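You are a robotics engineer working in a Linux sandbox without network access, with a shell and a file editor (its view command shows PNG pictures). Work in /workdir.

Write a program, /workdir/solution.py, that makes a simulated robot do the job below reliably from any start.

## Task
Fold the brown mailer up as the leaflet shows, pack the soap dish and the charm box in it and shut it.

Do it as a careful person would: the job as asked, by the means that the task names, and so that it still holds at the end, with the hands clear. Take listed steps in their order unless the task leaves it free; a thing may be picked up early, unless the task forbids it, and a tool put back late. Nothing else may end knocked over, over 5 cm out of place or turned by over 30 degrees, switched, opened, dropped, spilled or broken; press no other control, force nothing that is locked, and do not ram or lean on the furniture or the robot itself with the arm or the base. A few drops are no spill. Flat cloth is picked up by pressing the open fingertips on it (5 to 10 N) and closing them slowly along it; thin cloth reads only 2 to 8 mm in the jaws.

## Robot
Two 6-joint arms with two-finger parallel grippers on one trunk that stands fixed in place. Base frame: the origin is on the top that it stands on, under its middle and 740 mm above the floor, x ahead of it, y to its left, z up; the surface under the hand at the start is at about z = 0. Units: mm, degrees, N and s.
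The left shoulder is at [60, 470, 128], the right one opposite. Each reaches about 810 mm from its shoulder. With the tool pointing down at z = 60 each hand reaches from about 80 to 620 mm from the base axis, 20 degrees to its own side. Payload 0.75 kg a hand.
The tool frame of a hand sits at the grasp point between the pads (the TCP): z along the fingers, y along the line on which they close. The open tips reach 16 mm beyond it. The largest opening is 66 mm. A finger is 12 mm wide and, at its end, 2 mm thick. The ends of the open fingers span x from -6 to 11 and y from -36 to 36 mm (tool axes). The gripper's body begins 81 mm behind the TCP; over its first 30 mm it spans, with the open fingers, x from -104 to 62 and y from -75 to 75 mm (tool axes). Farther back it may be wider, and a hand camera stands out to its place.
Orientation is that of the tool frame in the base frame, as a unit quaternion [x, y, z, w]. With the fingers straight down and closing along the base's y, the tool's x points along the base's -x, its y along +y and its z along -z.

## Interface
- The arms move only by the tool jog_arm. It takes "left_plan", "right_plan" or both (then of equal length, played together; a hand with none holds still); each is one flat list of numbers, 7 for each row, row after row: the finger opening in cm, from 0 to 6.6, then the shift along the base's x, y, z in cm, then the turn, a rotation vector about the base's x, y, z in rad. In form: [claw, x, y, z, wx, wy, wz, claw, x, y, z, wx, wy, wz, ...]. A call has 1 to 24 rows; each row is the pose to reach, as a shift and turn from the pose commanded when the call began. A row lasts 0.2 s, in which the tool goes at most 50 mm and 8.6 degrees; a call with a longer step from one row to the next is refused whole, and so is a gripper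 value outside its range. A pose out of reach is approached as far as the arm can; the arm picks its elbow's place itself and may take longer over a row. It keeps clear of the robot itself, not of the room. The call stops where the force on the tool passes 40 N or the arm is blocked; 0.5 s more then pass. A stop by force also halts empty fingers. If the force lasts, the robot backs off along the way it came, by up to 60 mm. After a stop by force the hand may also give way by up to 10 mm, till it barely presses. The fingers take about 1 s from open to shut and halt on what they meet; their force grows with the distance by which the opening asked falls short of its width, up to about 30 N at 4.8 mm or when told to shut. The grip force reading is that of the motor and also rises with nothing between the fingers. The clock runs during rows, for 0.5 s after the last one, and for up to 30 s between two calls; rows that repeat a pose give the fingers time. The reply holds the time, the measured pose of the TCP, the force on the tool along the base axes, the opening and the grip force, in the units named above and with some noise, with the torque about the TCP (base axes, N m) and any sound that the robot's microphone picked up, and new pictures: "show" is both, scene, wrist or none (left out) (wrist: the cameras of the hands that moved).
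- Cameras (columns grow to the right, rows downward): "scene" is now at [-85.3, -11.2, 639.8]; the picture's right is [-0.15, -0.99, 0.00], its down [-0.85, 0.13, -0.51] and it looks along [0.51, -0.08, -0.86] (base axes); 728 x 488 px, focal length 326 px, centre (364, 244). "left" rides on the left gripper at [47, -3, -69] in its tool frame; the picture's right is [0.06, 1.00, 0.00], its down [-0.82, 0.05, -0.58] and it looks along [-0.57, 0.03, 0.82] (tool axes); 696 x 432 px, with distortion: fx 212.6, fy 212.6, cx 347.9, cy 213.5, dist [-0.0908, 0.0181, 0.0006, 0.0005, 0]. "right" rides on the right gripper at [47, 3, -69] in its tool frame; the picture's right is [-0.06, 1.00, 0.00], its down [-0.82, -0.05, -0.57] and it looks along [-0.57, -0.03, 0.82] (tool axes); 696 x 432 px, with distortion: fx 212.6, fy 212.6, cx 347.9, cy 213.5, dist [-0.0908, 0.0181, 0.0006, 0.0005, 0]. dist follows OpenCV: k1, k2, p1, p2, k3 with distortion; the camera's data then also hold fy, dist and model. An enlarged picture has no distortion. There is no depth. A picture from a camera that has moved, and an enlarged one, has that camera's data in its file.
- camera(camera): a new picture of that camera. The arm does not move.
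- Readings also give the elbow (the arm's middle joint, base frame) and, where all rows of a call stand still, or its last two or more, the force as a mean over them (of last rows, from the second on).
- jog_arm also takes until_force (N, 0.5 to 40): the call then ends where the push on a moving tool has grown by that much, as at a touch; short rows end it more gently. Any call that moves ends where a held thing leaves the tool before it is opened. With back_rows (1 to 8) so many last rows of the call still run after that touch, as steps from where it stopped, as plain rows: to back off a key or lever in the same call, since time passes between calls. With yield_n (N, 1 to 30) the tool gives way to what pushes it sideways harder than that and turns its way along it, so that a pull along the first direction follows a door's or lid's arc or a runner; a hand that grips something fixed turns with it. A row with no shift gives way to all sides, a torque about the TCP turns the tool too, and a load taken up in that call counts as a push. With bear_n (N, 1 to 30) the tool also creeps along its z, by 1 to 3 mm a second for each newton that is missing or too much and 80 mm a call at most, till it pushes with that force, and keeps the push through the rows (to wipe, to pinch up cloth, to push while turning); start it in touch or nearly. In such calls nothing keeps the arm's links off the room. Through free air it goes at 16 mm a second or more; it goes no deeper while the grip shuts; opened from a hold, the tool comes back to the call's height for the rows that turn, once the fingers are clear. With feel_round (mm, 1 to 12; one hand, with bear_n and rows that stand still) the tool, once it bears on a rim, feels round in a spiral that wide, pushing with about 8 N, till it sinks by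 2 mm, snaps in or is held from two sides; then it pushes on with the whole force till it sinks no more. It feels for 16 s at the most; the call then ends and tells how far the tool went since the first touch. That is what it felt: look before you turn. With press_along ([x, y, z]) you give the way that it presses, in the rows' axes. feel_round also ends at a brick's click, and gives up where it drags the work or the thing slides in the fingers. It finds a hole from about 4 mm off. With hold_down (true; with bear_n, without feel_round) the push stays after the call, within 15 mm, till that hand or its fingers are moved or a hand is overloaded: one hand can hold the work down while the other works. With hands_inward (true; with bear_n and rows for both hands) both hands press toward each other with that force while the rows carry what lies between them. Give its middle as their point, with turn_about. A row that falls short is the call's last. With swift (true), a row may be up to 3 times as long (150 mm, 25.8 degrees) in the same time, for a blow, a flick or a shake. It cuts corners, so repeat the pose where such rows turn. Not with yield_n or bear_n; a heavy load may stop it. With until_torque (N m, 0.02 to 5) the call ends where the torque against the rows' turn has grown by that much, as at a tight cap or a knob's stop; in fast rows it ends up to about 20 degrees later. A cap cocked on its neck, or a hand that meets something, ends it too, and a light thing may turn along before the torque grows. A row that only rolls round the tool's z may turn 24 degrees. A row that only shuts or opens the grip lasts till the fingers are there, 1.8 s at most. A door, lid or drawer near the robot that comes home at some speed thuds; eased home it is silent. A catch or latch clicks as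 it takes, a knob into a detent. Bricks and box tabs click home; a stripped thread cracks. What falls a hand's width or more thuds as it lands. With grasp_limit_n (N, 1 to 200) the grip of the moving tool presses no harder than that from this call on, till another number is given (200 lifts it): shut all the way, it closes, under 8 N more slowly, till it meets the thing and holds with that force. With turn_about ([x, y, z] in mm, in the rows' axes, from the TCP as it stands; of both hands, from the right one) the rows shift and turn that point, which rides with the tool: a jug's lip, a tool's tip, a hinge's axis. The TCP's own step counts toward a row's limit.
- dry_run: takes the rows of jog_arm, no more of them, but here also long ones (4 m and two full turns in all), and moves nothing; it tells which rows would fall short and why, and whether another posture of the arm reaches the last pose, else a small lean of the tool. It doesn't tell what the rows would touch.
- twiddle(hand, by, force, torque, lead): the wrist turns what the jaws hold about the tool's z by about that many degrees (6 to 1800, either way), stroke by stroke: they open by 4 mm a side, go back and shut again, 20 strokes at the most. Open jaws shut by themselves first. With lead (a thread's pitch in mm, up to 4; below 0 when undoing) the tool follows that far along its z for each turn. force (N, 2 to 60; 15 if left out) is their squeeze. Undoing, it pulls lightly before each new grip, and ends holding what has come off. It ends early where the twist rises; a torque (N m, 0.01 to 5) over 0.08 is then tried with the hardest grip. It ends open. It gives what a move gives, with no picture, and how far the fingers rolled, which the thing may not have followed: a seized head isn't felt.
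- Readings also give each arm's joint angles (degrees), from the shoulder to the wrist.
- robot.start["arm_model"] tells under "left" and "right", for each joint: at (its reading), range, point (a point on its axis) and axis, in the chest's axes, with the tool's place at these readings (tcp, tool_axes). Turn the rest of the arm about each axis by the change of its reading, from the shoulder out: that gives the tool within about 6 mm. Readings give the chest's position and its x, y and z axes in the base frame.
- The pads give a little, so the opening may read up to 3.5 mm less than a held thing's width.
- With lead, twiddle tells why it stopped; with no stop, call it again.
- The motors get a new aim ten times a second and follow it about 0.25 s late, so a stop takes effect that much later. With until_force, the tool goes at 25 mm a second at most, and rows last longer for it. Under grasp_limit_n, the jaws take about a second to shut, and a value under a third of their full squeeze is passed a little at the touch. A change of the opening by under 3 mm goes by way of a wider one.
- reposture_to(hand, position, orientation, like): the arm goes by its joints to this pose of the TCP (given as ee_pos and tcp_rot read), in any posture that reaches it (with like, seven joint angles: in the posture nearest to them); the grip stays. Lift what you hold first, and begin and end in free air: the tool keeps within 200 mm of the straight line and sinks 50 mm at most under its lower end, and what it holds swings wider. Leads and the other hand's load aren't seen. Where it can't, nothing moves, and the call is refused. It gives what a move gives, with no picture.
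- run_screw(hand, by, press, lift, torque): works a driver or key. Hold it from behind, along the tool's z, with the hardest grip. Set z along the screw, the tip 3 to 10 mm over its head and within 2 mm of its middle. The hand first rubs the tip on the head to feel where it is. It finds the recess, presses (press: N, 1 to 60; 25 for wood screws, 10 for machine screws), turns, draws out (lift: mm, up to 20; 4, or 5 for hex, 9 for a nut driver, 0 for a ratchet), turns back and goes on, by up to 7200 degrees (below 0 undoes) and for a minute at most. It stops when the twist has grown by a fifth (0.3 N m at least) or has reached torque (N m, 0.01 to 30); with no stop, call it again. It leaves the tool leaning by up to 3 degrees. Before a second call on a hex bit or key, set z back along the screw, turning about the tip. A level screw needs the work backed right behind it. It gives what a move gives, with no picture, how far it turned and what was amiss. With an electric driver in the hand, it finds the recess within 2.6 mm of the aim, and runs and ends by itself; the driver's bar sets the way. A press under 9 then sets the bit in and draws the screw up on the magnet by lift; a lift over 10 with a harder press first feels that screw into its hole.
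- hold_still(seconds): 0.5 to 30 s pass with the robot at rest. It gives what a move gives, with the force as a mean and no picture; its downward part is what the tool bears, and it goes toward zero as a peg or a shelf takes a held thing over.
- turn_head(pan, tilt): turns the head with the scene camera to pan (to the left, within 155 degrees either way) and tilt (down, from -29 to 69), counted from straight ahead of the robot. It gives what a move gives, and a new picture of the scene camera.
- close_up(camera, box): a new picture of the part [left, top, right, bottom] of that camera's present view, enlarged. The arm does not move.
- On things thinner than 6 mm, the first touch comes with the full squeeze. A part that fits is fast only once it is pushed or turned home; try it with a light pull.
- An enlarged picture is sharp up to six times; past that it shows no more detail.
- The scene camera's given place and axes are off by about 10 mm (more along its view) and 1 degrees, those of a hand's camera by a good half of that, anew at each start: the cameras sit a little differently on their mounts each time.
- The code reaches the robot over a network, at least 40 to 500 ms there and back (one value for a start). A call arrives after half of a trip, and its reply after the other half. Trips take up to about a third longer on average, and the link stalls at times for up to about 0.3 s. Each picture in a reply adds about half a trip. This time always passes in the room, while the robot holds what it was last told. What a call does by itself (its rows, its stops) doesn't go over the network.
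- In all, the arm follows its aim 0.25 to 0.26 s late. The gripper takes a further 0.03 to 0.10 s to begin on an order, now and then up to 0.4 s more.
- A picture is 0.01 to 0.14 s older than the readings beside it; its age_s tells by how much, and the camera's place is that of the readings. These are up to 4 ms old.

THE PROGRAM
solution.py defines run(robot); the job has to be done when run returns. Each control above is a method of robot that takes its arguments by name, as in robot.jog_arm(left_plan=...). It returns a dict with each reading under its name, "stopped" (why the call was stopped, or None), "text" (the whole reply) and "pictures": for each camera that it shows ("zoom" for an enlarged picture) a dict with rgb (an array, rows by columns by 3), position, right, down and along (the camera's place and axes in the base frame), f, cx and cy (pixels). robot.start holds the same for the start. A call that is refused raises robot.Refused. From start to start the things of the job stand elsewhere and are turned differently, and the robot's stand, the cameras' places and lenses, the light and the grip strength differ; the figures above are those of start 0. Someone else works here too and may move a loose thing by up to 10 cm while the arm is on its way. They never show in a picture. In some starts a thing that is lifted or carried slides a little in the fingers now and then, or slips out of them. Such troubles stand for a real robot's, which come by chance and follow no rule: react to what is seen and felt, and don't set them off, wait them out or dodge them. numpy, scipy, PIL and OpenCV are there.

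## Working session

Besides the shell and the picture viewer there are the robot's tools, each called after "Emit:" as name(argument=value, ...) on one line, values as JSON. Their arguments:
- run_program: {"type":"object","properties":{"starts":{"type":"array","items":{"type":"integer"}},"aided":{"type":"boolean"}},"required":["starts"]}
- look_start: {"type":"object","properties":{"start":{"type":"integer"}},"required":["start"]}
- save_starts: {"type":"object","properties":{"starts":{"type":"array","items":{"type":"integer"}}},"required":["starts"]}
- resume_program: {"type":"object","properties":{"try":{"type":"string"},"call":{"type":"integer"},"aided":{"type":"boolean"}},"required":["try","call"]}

Start 0 reads:
time: 0.0
left_ee_pos: [394.6, 471.4, 202.2]
left_tcp_rot: [0.0, 1.0, 0.0, -0.01]
left_wrist_force: [0.6, -0.2, 0.1]
left_wrist_torque: [0.02, -0.05, -0.01]
left_width: 66.0
left_finger_force: 0.1
left_joint angles: [-0.2, -3.7, 0.0, 99.3, 0.0, 85.5, -0.3]
left_elbow: [101.4, 470.8, 431.7]
right_ee_pos: [317.3, -350.6, 301.8]
right_tcp_rot: [-0.002, 1.0, -0.004, -0.008]
right_wrist_force: [-0.7, -0.5, 0.9]
right_wrist_torque: [0.01, -0.02, 0.03]
right_width: 65.7
right_finger_force: 0.0
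right_joint angles: [24.9, -12.1, 0.0, 89.1, 0.0, 104.2, 24.7]
right_elbow: [54.1, -471.2, 430.9]
chest position: [0.1, -0.1, 128.1]
chest axes: [[1.0, 0.0004, 0.0], [-0.0004, 1.0, 0.0], [0.0, 0.0, 1.0]]
head pan, tilt: [-8.5, 59.0]
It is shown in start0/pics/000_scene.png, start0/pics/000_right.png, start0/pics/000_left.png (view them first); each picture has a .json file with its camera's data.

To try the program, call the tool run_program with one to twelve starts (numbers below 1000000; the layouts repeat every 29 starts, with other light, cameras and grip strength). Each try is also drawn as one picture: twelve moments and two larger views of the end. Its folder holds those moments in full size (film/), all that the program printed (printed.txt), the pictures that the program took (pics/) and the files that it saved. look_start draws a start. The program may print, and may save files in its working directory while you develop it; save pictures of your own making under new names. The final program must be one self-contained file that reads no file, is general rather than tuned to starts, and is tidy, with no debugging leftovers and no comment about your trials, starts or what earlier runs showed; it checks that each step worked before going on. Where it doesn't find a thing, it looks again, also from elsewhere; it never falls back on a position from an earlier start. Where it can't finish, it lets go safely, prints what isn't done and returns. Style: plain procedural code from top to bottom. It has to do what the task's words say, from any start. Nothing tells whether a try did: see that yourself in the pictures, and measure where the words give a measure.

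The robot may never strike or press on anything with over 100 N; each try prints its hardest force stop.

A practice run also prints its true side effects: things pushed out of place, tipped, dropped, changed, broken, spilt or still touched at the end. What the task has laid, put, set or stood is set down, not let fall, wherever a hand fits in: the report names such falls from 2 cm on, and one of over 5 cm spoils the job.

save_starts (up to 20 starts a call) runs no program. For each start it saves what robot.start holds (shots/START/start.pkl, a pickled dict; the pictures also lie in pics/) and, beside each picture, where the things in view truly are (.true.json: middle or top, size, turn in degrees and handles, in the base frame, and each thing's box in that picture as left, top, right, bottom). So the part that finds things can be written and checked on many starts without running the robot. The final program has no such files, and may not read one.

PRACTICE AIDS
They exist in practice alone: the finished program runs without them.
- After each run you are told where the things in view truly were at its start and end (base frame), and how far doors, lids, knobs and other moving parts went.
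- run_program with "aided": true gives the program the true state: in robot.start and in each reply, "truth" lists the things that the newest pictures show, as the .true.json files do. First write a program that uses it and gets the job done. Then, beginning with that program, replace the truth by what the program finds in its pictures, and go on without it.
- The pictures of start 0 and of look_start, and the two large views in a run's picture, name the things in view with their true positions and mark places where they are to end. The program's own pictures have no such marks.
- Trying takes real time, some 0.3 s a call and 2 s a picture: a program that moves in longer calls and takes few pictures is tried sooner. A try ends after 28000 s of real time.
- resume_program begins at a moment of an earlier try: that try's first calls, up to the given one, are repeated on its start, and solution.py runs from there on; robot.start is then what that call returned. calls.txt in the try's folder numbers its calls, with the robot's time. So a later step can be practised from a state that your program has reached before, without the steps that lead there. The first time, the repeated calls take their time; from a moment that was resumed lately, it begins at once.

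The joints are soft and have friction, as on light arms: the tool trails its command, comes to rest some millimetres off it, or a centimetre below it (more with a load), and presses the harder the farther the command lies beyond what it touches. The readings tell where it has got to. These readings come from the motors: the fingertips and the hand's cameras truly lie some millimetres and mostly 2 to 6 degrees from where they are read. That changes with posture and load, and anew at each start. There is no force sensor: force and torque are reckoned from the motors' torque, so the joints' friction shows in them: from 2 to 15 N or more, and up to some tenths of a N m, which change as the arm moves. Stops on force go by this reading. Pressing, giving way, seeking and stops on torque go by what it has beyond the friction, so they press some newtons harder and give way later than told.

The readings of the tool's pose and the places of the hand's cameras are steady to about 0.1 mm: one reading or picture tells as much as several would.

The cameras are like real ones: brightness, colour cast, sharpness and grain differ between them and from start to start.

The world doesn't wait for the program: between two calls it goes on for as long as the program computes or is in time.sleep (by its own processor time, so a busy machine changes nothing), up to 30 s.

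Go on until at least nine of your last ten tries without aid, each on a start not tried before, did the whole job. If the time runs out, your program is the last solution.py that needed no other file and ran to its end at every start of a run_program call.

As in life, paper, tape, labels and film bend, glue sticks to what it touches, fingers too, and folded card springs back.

```bash
cd /workdir; ls -laR . | head -60; cat start0/pics/*.json
```

```text
.:
total 16
drwxr-xr-x  4 agent agent 4096 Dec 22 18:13 .
drwxr-xr-x 22 root  root  4096 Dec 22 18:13 ..
drwxr-xr-x  2 agent agent 4096 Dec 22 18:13 pics
drwxr-xr-x  3 agent agent 4096 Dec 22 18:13 start0

./pics:
total 8
drwxr-xr-x 2 agent agent 4096 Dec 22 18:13 .
drwxr-xr-x 4 agent agent 4096 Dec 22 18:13 ..

./start0:
total 12
drwxr-xr-x 3 agent agent 4096 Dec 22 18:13 .
drwxr-xr-x 4 agent agent 4096 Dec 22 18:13 ..
drwxr-xr-x 2 agent agent 4096 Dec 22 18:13 pics

./start0/pics:
total 1160
drwxr-xr-x 2 agent agent   4096 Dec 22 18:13 .
drwxr-xr-x 3 agent agent   4096 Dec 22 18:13 ..
-rw-r--r-- 1 agent agent    271 Jan  1  1970 000_left.json
-rw-r--r-- 1 agent agent 328639 Jan  1  1970 000_left.png
-rw-r--r-- 1 agent agent    275 Jan  1  1970 000_right.json
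-rw-r--r-- 1 agent agent 334744 Jan  1  1970 000_right.png
-rw-r--r-- 1 agent agent    193 Jan  1  1970 000_scene.json
-rw-r--r-- 1 agent agent 497121 Jan  1  1970 000_scene.png
{"position": [348.6, 468.8, 272.0], "right": [-0.0593, 0.9982, 0.0017], "down": [0.828, 0.0482, 0.5586], "along": [0.5575, 0.0345, -0.8294], "f": 212.6, "cx": 347.9, "cy": 213.5, "fy": 212.6, "dist": [-0.0908, 0.0181, 0.0006, 0.0005, 0], "model": "radial", "age_s": 0.03}{"position": [271.8, -347.9, 371.4], "right": [0.0564, 0.9984, -0.0084], "down": [0.8267, -0.042, 0.5611], "along": [0.5598, -0.0387, -0.8277], "f": 212.6, "cx": 347.9, "cy": 213.5, "fy": 212.6, "dist": [-0.0908, 0.0181, 0.0006, 0.0005, 0], "model": "radial", "age_s": 0.021}{"position": [-85.3, -11.2, 639.8], "right": [-0.148, -0.989, 0.0], "down": [-0.8481, 0.1269, -0.5144], "along": [0.5088, -0.0761, -0.8575], "f": 325.5, "cx": 364.0, "cy": 244.0, "age_s": 0.03}
```

View /workdir/start0/pics/000_scene.png

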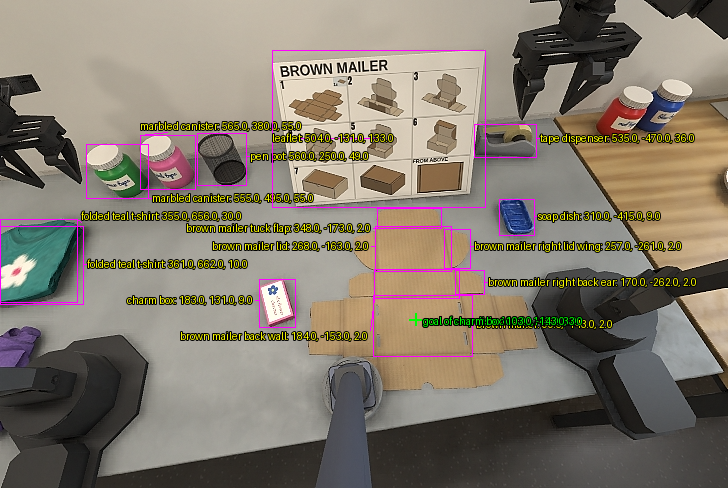

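View /workdir/start0/pics/000_right.png

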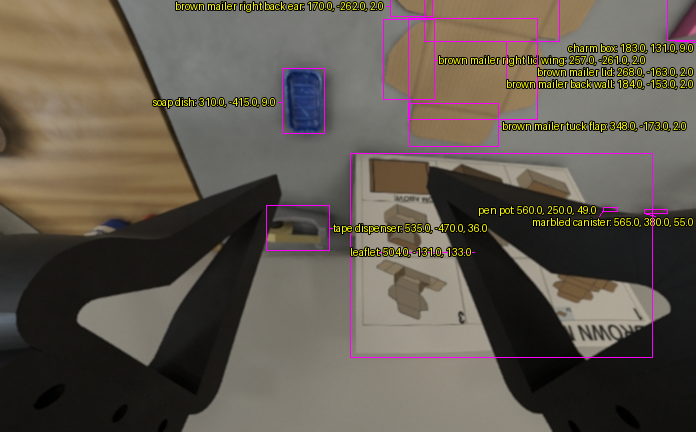

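View /workdir/start0/pics/000_left.png

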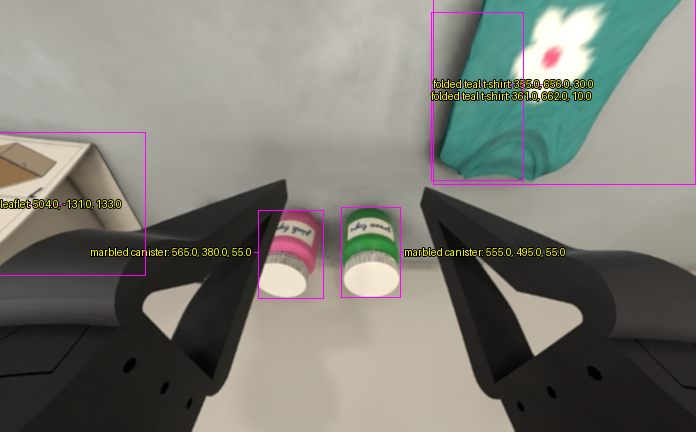

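```bash
cd /workdir; cat > solution.py <<'E'
import numpy as np, pickle
def run(robot):
    s=robot.start
    print({k:v for k,v in s.items() if k not in('pictures','text')})
    print(s['text'])
    r=robot.close_up(camera='scene',box=[265,45,495,215])
    print(r['text'])
    for b in ([275,70,385,135],[370,65,485,130],[275,110,385,170],[370,110,485,170],[280,150,385,205],[370,150,485,205],[295,195,550,400],[295,280,420,400],[420,280,550,400],[340,195,490,300],[245,270,310,335],[485,185,550,245]):
        robot.close_up(camera='scene',box=b)
E
nproc; free -g; python3 -c "import cv2,scipy,numpy;print(cv2.__version__,scipy.__version__,numpy.__version__)"; pip list 2>/dev/null | head -50
```

```text
2
               total        used        free      shared  buff/cache   available
Mem:               3           0           3           0           0           3
Swap:              0           0           0
4.12.0 1.16.1 2.3.5
```

Emit:
run_program(starts=[0], aided=true)

```text
start 0: the program ran to its end; ended at 10 s after 13 calls; force stops 0; side effects: none; picture: runs/001_start0/film.png
truly, at the start (base frame, mm): brown mailer middle [99.0, -143.0, 2.0], turned -97.0 degrees; soap dish middle [310.0, -415.0, 9.0], turned 176.0 degrees; brown mailer inside top [103.0, -143.0, 3.0], turned -97.0 degrees; charm box middle [183.0, 131.0, 9.0], turned -167.0 degrees; marbled canister middle [555.0, 495.0, 55.0], turned -89.0 degrees; marbled canister middle [565.0, 380.0, 55.0], turned -98.0 degrees; folded teal t-shirt middle [355.0, 656.0, 30.0], turned -89.0 degrees; folded teal t-shirt middle [361.0, 662.0, 10.0], turned -91.0 degrees; brown mailer right lid wing middle [257.0, -261.0, 2.0], turned to 0.0 degrees (shut 90.0, open 0.0);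 pen pot middle [560.0, 250.0, 49.0], turned -90.0 degrees; brown mailer right back ear middle [170.0, -262.0, 2.0], turned to 0.0 degrees (shut 90.0, open 0.0); brown mailer tuck flap middle [348.0, -173.0, 2.0], turned to -0.0 degrees (shut 90.0, open 0.0); brown mailer lid middle [268.0, -163.0, 2.0], turned to -0.0 degrees (shut 90.0, open 0.0); leaflet middle [504.0, -131.0, 133.0], turned -94.0 degrees; tape dispenser middle [535.0, -470.0, 36.0], turned -102.0 degrees; brown mailer back wall middle [184.0, -153.0, 2.0], turned to -0.0 degrees (shut 90.0, open 0.0)
truly, at the end (base frame, mm): brown mailer middle [99.0, -143.0, 2.0], turned -97.0 degrees; soap dish middle [310.0, -415.0, 9.0], turned 176.0 degrees; brown mailer inside top [103.0, -143.0, 3.0], turned -97.0 degrees; charm box middle [183.0, 131.0, 9.0], turned -167.0 degrees; marbled canister middle [555.0, 495.0, 55.0], turned -89.0 degrees; marbled canister middle [565.0, 380.0, 55.0], turned -98.0 degrees; folded teal t-shirt middle [355.0, 656.0, 30.0], turned -89.0 degrees; folded teal t-shirt middle [361.0, 662.0, 10.0], turned -91.0 degrees; brown mailer right lid wing middle [257.0, -261.0, 2.0], turned to 0.0 degrees (shut 90.0, open 0.0); pen pot middle [560.0, 250.0, 49.0], turned -90.0 degrees; brown mailer right back ear middle [170.0, -262.0, 2.0], turned to 0.0 degrees (shut 90.0, open 0.0); brown mailer tuck flap middle [348.0, -173.0, 2.0], turned to -0.0 degrees (shut 90.0, open 0.0); brown mailer lid middle [268.0, -163.0, 2.0], turned to -0.0 degrees (shut 90.0, open 0.0); leaflet middle [504.0, -131.0, 133.0], turned -94.0 degrees; tape dispenser middle [535.0, -470.0, 36.0], turned -102.0 degrees; brown mailer back wall middle [184.0, -153.0, 2.0], turned to -0.0 degrees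 (shut 90.0, open 0.0)
truly, parts that move: brown mailer right lid wing turns from 90 (shut) to 0 (open) degrees: 0 at the start, 0 to 0 on the way, 0 at the end; brown mailer right back ear turns from 90 (shut) to 0 (open) degrees: 0 at the start, 0 to 0 on the way, 0 at the end; brown mailer tuck flap turns from 90 (shut) to 0 (open) degrees: -0 at the start, -0 to -0 on the way, -0 at the end; brown mailer lid turns from 90 (shut) to 0 (open) degrees: -0 at the start, -0 to -0 on the way, -0 at the end; brown mailer back wall turns from 90 (shut) to 0 (open) degrees: -0 at the start, -0 to -0 on the way, -0 at the end
535.0, -470.0, 36.0], 'size': [150.0, 58.0, 72.0], 'yaw': -102.0, 'tilt': 0, 'foot_top_z': [0.0, 72.0]}, {'name': 'brown mailer back wall', 'centre': [184.0, -153.0, 2.0], 'moves': 'turns', 'axis': [-0.12, -0.99, 0.0], 'pivot': [155.0, -149.0, 2.0], 'now': -0.0, 'shut_open': [90.0, 0.0]}], 'arm_model': {'left': {'at': [-0.22, -3.72, 0.0, 99.33, 0.04, 85.52, -0.3], 'range': [[-175.0, 175.0], [-104.0, 70.0], [0.0, 0.0], [2.0, 178.0], [-175.0, 175.0], [-105.0, 126.0], [-175.0, 175.0]], 'point': [[60.0, 470.0, -48.0], [60.0, 470.0, 0.0], [60.0, 470.0, 0.0], [99.9, 470.2, 303.3], [299.0, 470.9, 283.7], [398.5, 471.3, 273.9], [396.4, 471.2, 169.2]], 'axis': [[0.0, 0.0, -1.0], [-0.0038, 1.0, 0.0], [0.0, 0.0, 0.0], [-0.0038, 1.0, 0.0], [-0.9952, -0.0038, 0.0977], [-0.0039, 1.0, -0.0007], [0.0197, 0.0007, 0.9998]], 'slides': [False, False, False, False, False, False, False], 'tcp': [394.6, 471.2, 74.2], 'tool_axes': [[-0.9998, 0.0005, 0.0189], [0.0005, 1.0, -0.0007], [-0.0189, -0.0007, -0.9998]]}, 'right': {'at': [24.89, -12.13, 0.0, 89.07, -0.02, 104.16, 24.67], 'range': [[-175.0, 175.0], [-104.0, 70.0], [0.0, 0.0], [2.0, 178.0], [-175.0, 175.0], [-105.0, 126.0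], [-175.0, 175.0]], 'point': [[60.0, -470.0, -48.0], [60.0, -470.0, 0.0], [60.0, -470.0, 0.0], [55.6, -472.0, 305.9], [232.3, -390.0, 351.0], [320.7, -349.0, 373.6], [318.9, -349.9, 268.9]], 'axis': [[0.0, 0.0, 1.0], [-0.4209, 0.9071, 0.0], [0.0, 0.0, 0.0], [-0.4209, 0.9071, 0.0], [0.8836, 0.4101, 0.2259], [-0.4209, 0.9071, -0.0004], [-0.0173, -0.0084, -0.9998]], 'slides': [False, False, False, False, False, False, False], 'tcp': [317.3, -350.7, 173.9], 'tool_axes': [[-0.9999, -0.0029, 0.0165], [-0.0031, 1.0, -0.0084], [-0.0165, -0.0084, -0.9998]]}}}
time: 0.0
left_ee_pos: [394.6, 471.4, 202.2]
left_tcp_rot: [0.0, 1.0, 0.0, -0.01]
left_wrist_force: [0.6, -0.2, 0.1]
left_wrist_torque: [0.02, -0.05, -0.01]
left_width: 66.0
left_finger_force: 0.1
left_joint angles: [-0.2, -3.7, 0.0, 99.3, 0.0, 85.5, -0.3]
left_elbow: [101.4, 470.8, 431.7]
right_ee_pos: [317.3, -350.6, 301.8]
right_tcp_rot: [-0.002, 1.0, -0.004, -0.008]
right_wrist_force: [-0.7, -0.5, 0.9]
right_wrist_torque: [0.01, -0.02, 0.03]
right_width: 65.7
right_finger_force: 0.0
right_joint angles: [24.9, -12.1, 0.0, 89.1, 0.0, 104.2, 24.7]
right_elbow: [54.1, -471.2, 430.9]
chest position: [0.1, -0.1, 128.1]
chest axes: [[1.0, 0.0004, 0.0], [-0.0004, 1.0, 0.0], [0.0, 0.0, 1.0]]
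head pan, tilt: [-8.5, 59.0]
2.87 times; it has an f, cx and cy of its own
```

Emit:
save_starts(starts=[0,1,2,3,4,5,6,7,8,9,10,11,12,13,14])

```text
shots/0: start.pkl, pics/000_scene.true.json, pics/000_right.true.json, pics/000_left.true.json
shots/1: start.pkl, pics/000_scene.true.json, pics/000_right.true.json, pics/000_left.true.json
shots/2: start.pkl, pics/000_scene.true.json, pics/000_right.true.json, pics/000_left.true.json
shots/3: start.pkl, pics/000_scene.true.json, pics/000_right.true.json, pics/000_left.true.json
shots/4: start.pkl, pics/000_scene.true.json, pics/000_right.true.json, pics/000_left.true.json
shots/5: start.pkl, pics/000_scene.true.json, pics/000_right.true.json, pics/000_left.true.json
shots/6: start.pkl, pics/000_scene.true.json, pics/000_right.true.json, pics/000_left.true.json
shots/7: start.pkl, pics/000_scene.true.json, pics/000_right.true.json, pics/000_left.true.json
shots/8: start.pkl, pics/000_scene.true.json, pics/000_right.true.json, pics/000_left.true.json
shots/9: start.pkl, pics/000_scene.true.json, pics/000_right.true.json, pics/000_left.true.json
shots/10: start.pkl, pics/000_scene.true.json, pics/000_right.true.json, pics/000_left.true.json
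shots/11: start.pkl, pics/000_scene.true.json, pics/000_right.true.json, pics/000_left.true.json
shots/12: start.pkl, pics/000_scene.true.json, pics/000_right.true.json, pics/000_left.true.json
shots/13: start.pkl, pics/000_scene.true.json, pics/000_right.true.json, pics/000_left.true.json
shots/14: start.pkl, pics/000_scene.true.json, pics/000_right.true.json, pics/000_left.true.json
```

```bash
cd /workdir; ls -R runs/001_start0 | head -70; cat runs/001_start0/calls.txt; cat shots/0/pics/000_scene.true.json
```

```text
runs/001_start0:
calls.txt
film
film.png
pics
printed.txt
solution.py

runs/001_start0/film:
00_0s.png
01_0s.png
02_0s.png
03_6s.png
04_6s.png
05_6s.png
06_6s.png
07_6s.png
08_6s.png
09_10s.png
10_10s.png
11_10s.png

runs/001_start0/pics:
000_left.json
000_left.png
000_right.json
000_right.png
000_scene.json
000_scene.png
001_zoom.json
001_zoom.png
002_zoom.json
002_zoom.png
003_zoom.json
003_zoom.png
004_zoom.json
004_zoom.png
005_zoom.json
005_zoom.png
006_zoom.json
006_zoom.png
007_zoom.json
007_zoom.png
008_zoom.json
008_zoom.png
010_zoom.json
010_zoom.png
011_zoom.json
011_zoom.png
012_zoom.json
012_zoom.png
013_zoom.json
013_zoom.png
014_zoom.json
014_zoom.png
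1 0.3 s close_up
2 1.1 s close_up
3 1.9 s close_up
4 2.6 s close_up
5 3.4 s close_up
6 4.2 s close_up
7 5.0 s close_up
8 5.7 s close_up
9 6.5 s close_up
10 7.3 s close_up
11 8.1 s close_up
12 8.8 s close_up
13 9.6 s close_up
{"time_s": 0.0, "things": [{"name": "brown mailer", "centre": [99.0, -143.0, 2.0], "size": [176.0, 113.0, 3.0], "yaw": -97.0, "tilt": 0, "foot_top_z": [0.0, 3.0], "box": [373, 295, 472, 356]}, {"name": "soap dish", "centre": [310.0, -415.0, 9.0], "size": [90.0, 56.0, 17.0], "yaw": 176.0, "tilt": 0, "foot_top_z": [0.0, 17.0], "box": [499, 199, 534, 235]}, {"name": "brown mailer inside", "top": [103.0, -143.0, 3.0], "size": [132.0, 86.0], "yaw": -97.0}, {"name": "charm box", "centre": [183.0, 131.0, 9.0], "size": [85.0, 50.0, 17.0], "yaw": -167.0, "tilt": 0, "foot_top_z": [0.0, 17.0], "box": [259, 279, 295, 327]}, {"name": "marbled canister", "centre": [555.0, 495.0, 55.0], "size": [80.0, 80.0, 110.0], "yaw": -89.0, "tilt": 0, "foot_top_z": [0.0, 110.0], "box": [86, 144, 148, 198]}, {"name": "marbled canister", "centre": [565.0, 380.0, 55.0], "size": [80.0, 80.0, 110.0], "yaw": -98.0, "tilt": 0, "foot_top_z": [0.0, 110.0], "box": [140, 135, 195, 189]}, {"name": "folded teal t-shirt", "centre": [355.0, 656.0, 30.0], "size": [180.0, 199.0, 20.0], "yaw": -89.0, "tilt": 0, "foot_top_z": [20.0, 41.0], "box": [0, 219, 77, 302]}, {"name": "folded teal t-shirt", "centre": [361.0, 662.0, 10.0], "size": [180.0, 199.0, 20.0], "yaw": -91.0, "tilt": 0, "foot_top_z": [-2.0, 22.0], "box": [0, 226, 83, 304]}, {"name": "brown mailer right lid wing", "centre": [257.0, -261.0, 2.0], "handles": [[266.0, -283.0, 2.0]], "moves": "turns", "axis": [-0.99, 0.12, 0.0], "pivot": [257.0, -239.0, 2.0], "now": 0.0, "shut_open": [90.0, 0.0], "box": [444, 229, 470, 268]}, {"name": "pen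 pot", "centre": [560.0, 250.0, 49.0], "size": [80.0, 80.0, 98.0], "yaw": -90.0, "tilt": 0, "foot_top_z": [0.0, 98.0], "box": [197, 133, 246, 185]}, {"name": "brown mailer right back ear", "centre": [170.0, -262.0, 2.0], "handles": [[164.0, -281.0, 2.0]], "moves": "turns", "axis": [-0.99, 0.12, 0.0], "pivot": [175.0, -237.0, 2.0], "now": 0.0, "shut_open": [90.0, 0.0], "box": [455, 270, 484, 294]}, {"name": "brown mailer tuck flap", "centre": [348.0, -173.0, 2.0], "handles": [[366.0, -175.0, 2.0]], "moves": "turns", "axis": [-0.12, -0.99, 0.0], "pivot": [322.0, -169.0, 2.0], "now": -0.0, "shut_open": [90.0, 0.0], "box": [377, 208, 441, 228]}, {"name": "brown mailer lid", "centre": [268.0, -163.0, 2.0], "moves": "turns", "axis": [-0.12, -0.99, 0.0], "pivot": [214.0, -156.0, 2.0], "now": -0.0, "shut_open": [90.0, 0.0], "box": [375, 226, 451, 271]}, {"name": "leaflet", "centre": [504.0, -131.0, 133.0], "size": [420.0, 193.0, 265.0], "yaw": -94.0, "tilt": 0, "foot_top_z": [0.0, 265.0], "box": [272, 50, 485, 207]}, {"name": "tape dispenser", "centre": [535.0, -470.0, 36.0], "size": [150.0, 58.0, 72.0], "yaw": -102.0, "tilt": 0, "foot_top_z": [0.0, 72.0], "box": [474, 124, 536, 157]}, {"name": "brown mailer back wall", "centre": [184.0, -153.0, 2.0], "moves": "turns", "axis": [-0.12, -0.99, 0.0], "pivot": [155.0, -149.0, 2.0], "now": -0.0, "shut_open": [90.0, 0.0], "box": [374, 269, 459, 298]}]}
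```

View /workdir/runs/001_start0/film.png

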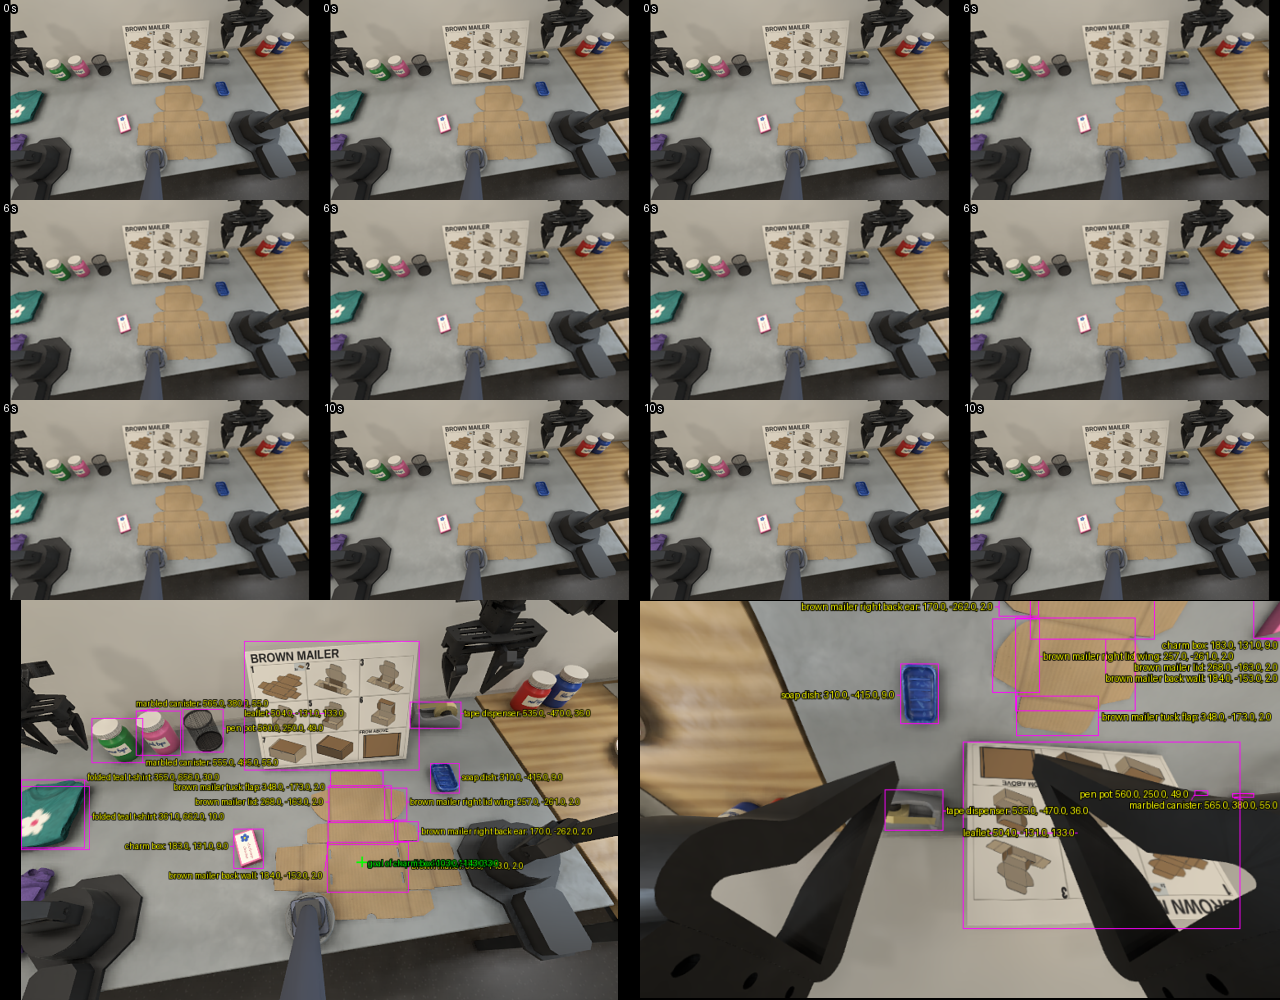

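View /workdir/runs/001_start0/pics/001_zoom.png

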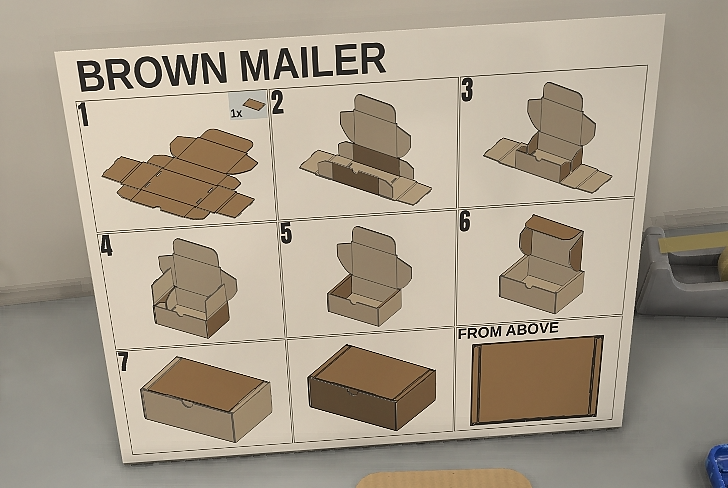

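```bash
cd /workdir; mkdir -p v; cat > m.py <<'E'
import sys
from PIL import Image, ImageDraw
def mont(out, files, cols=2, w=None):
    ims=[Image.open(f).convert('RGB') for f in files]
    if w: ims=[i.resize((w,int(i.height*w/i.width)),Image.LANCZOS) for i in ims]
    W=max(i.width for i in ims);H=max(i.height for i in ims)
    rows=(len(ims)+cols-1)//cols
    M=Image.new('RGB',(W*cols,H*rows))
    for k,i in enumerate(ims):
        ImageDraw.Draw(i).text((3,3),'/'.join(files[k].split('/')[-3:]),fill=(255,255,0))
        M.paste(i,((k%cols)*W,(k//cols)*H))
    M.save(out)
if __name__=='__main__':
    mont(sys.argv[1],sys.argv[4:],int(sys.argv[2]),int(sys.argv[3]) or None)
E
p=runs/001_start0/pics; python3 m.py v/a.png 2 0 $p/00[2-7]_zoom.png; python3 m.py v/b.png 2 0 $p/008_zoom.png $p/01[0-4]_zoom.png; python3 m.py v/c.png 3 600 shots/{1,2,3,4,5,6,7,8,9,10,11,12}/pics/000_scene.png
```

```text
(no output)
```

View /workdir/v/a.png

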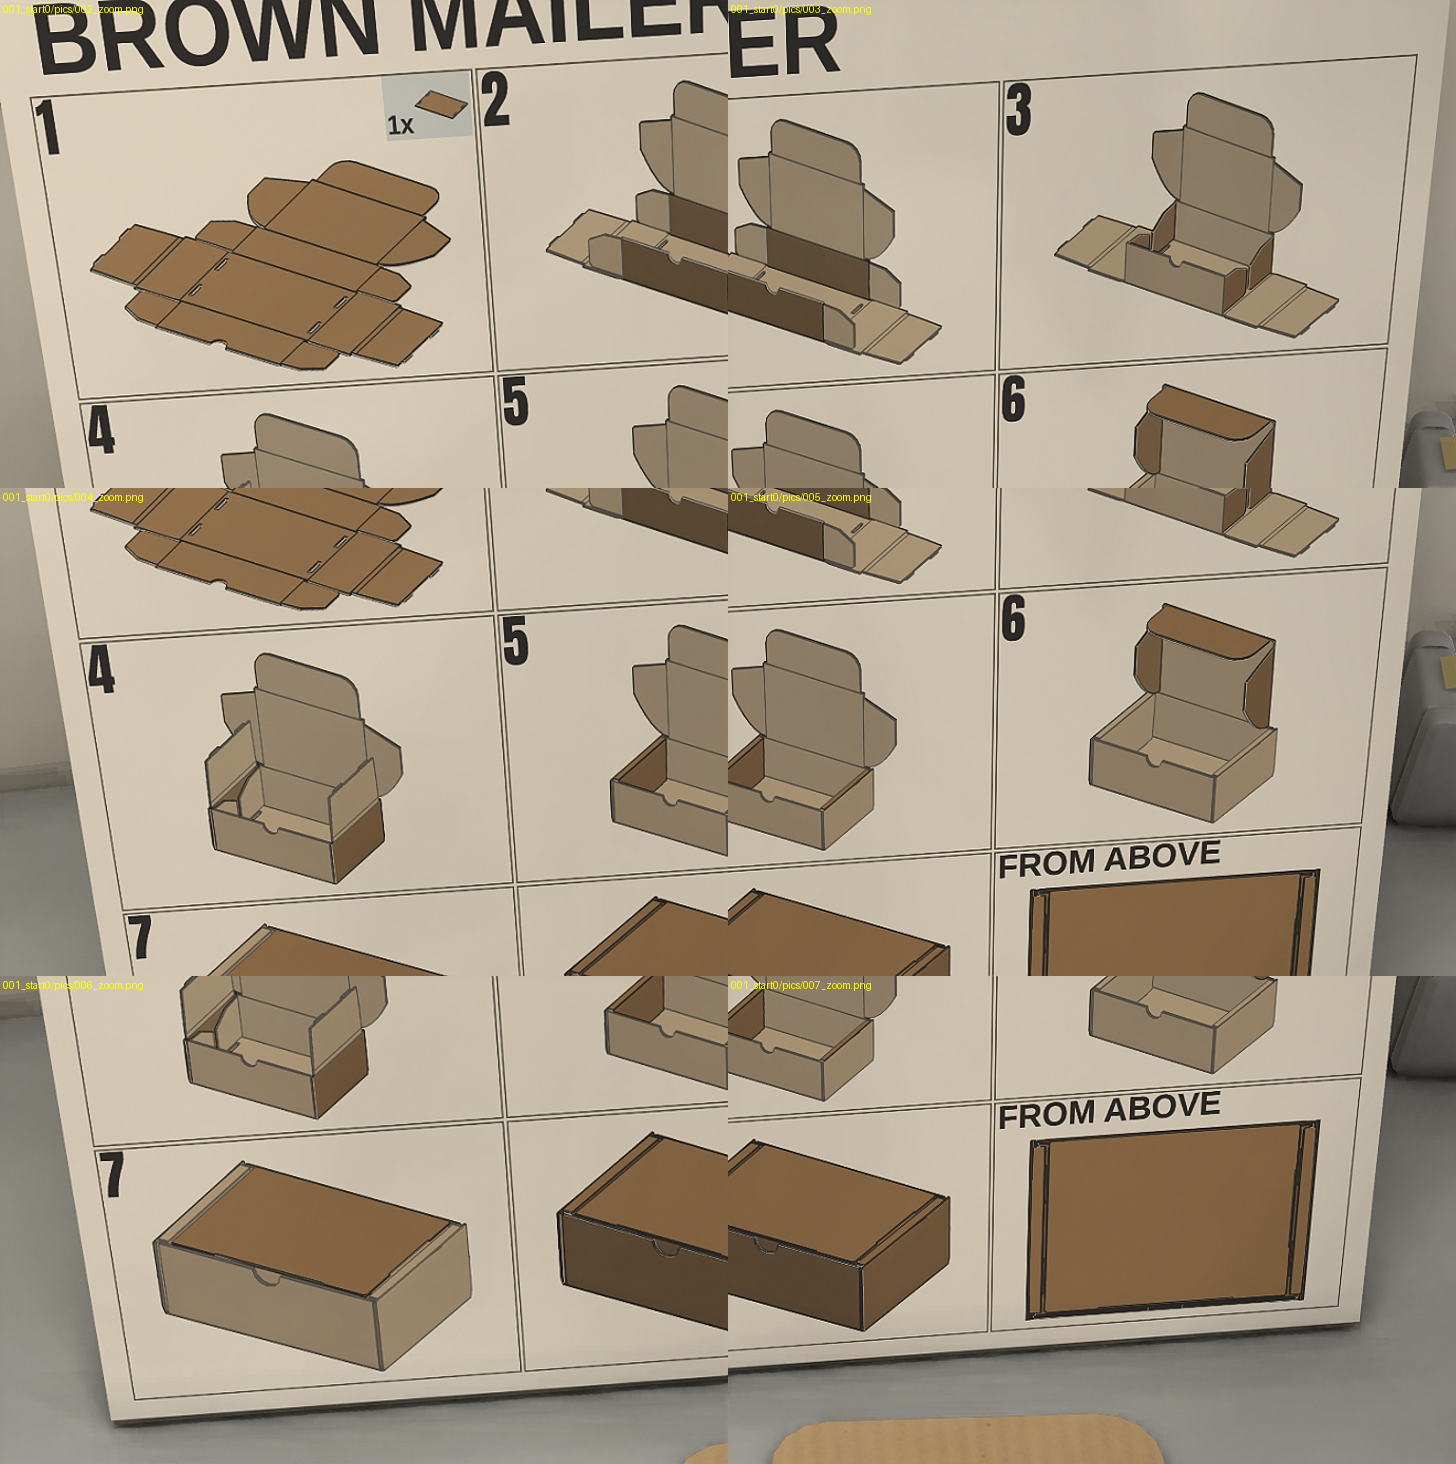

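View /workdir/v/b.png

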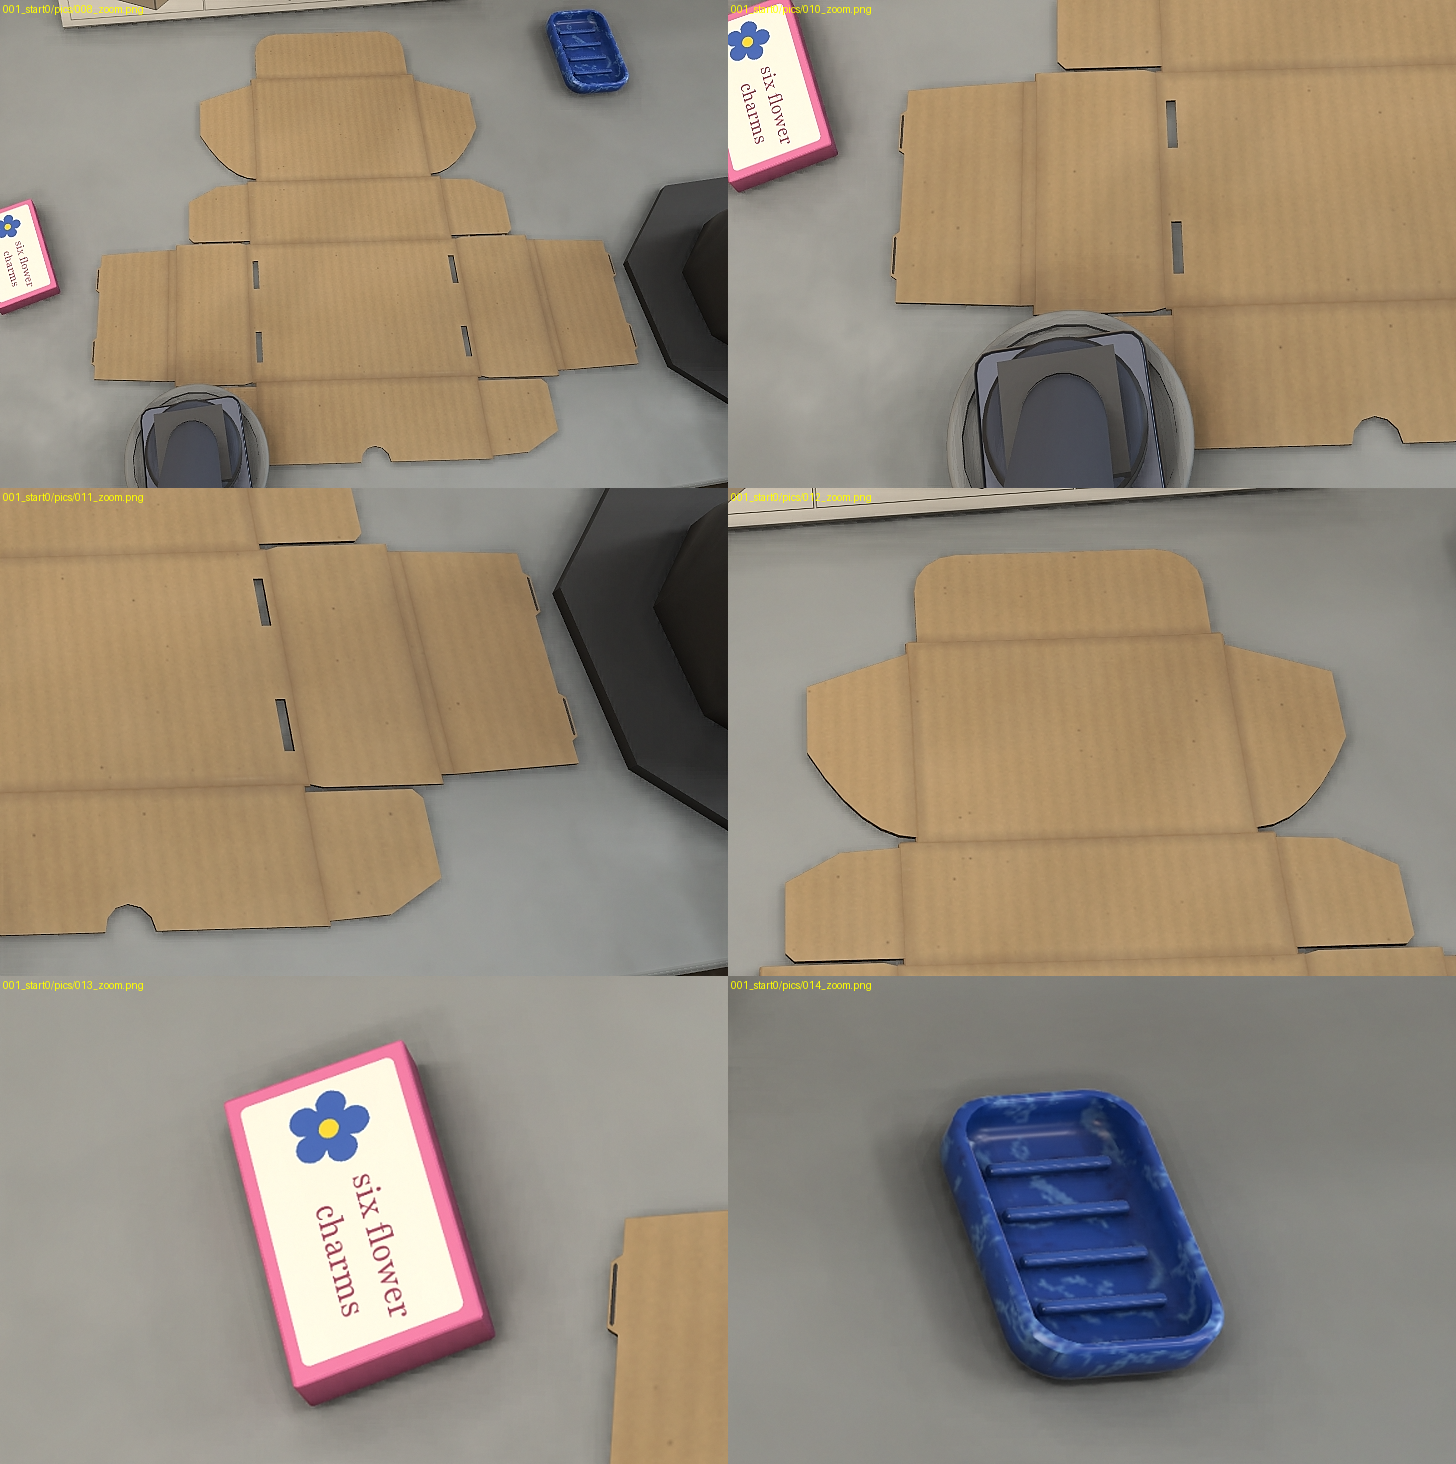

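View /workdir/v/c.png

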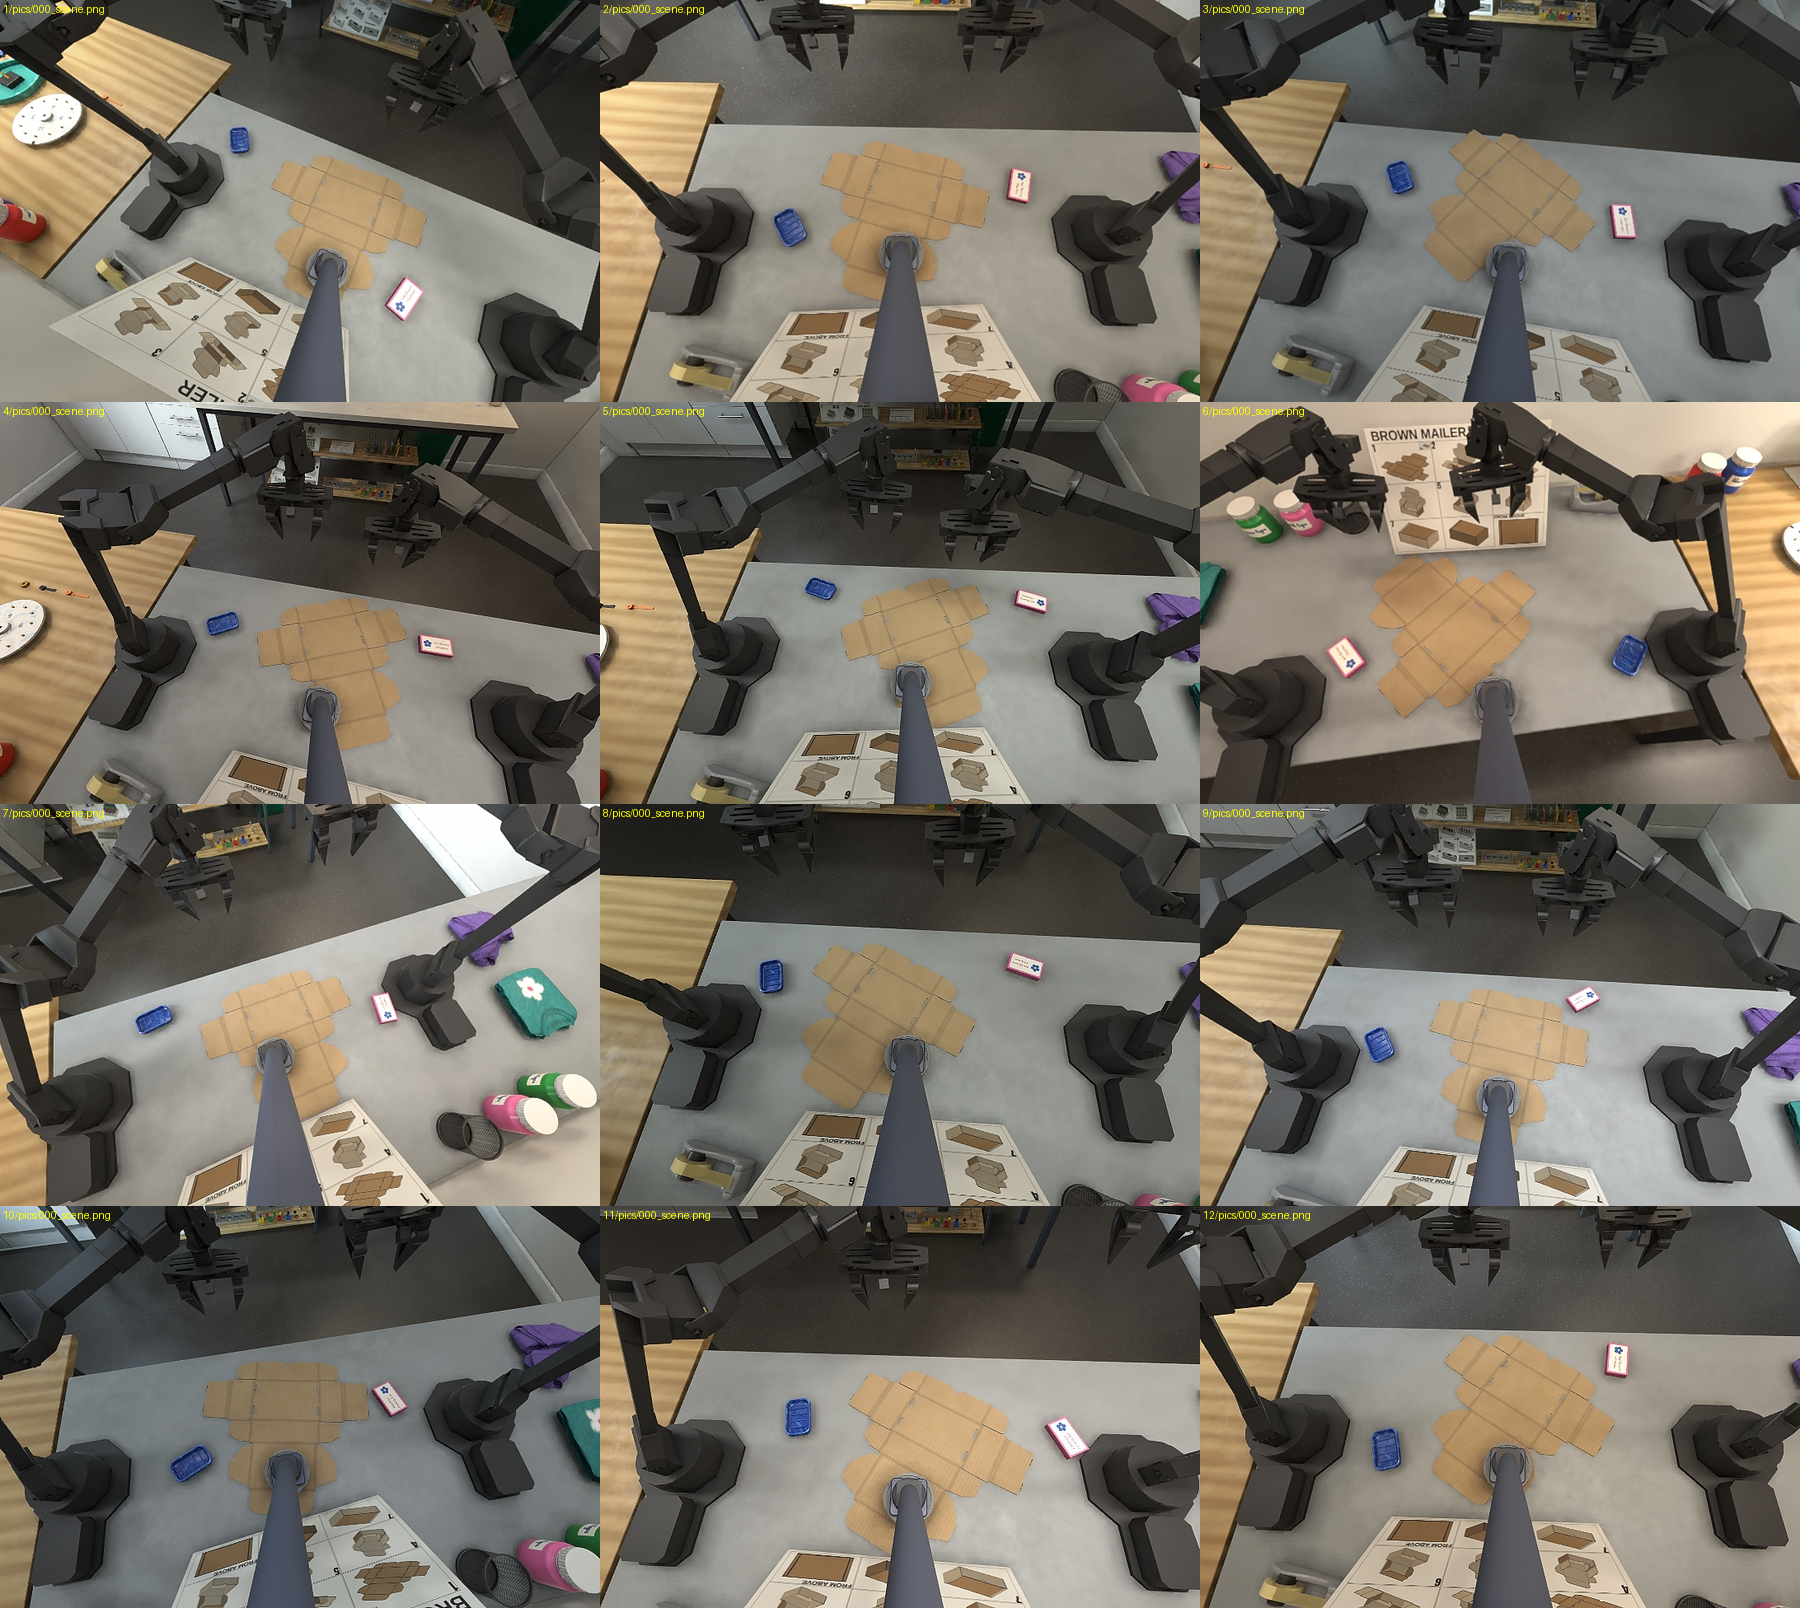

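Emit:
save_starts(starts=[15,16,17,18,19,20,21,22,23,24,25,26,27,28])

```text
shots/15: start.pkl, pics/000_scene.true.json, pics/000_right.true.json, pics/000_left.true.json
shots/16: start.pkl, pics/000_scene.true.json, pics/000_right.true.json, pics/000_left.true.json
shots/17: start.pkl, pics/000_scene.true.json, pics/000_right.true.json, pics/000_left.true.json
shots/18: start.pkl, pics/000_scene.true.json, pics/000_right.true.json, pics/000_left.true.json
shots/19: start.pkl, pics/000_scene.true.json, pics/000_right.true.json, pics/000_left.true.json
shots/20: start.pkl, pics/000_scene.true.json, pics/000_right.true.json, pics/000_left.true.json
shots/21: start.pkl, pics/000_scene.true.json, pics/000_right.true.json, pics/000_left.true.json
shots/22: start.pkl, pics/000_scene.true.json, pics/000_right.true.json, pics/000_left.true.json
shots/23: start.pkl, pics/000_scene.true.json, pics/000_right.true.json, pics/000_left.true.json
shots/24: start.pkl, pics/000_scene.true.json, pics/000_right.true.json, pics/000_left.true.json
shots/25: start.pkl, pics/000_scene.true.json, pics/000_right.true.json, pics/000_left.true.json
shots/26: start.pkl, pics/000_scene.true.json, pics/000_right.true.json, pics/000_left.true.json
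shots/27: start.pkl, pics/000_scene.true.json, pics/000_right.true.json, pics/000_left.true.json
shots/28: start.pkl, pics/000_scene.true.json, pics/000_right.true.json, pics/000_left.true.json
```

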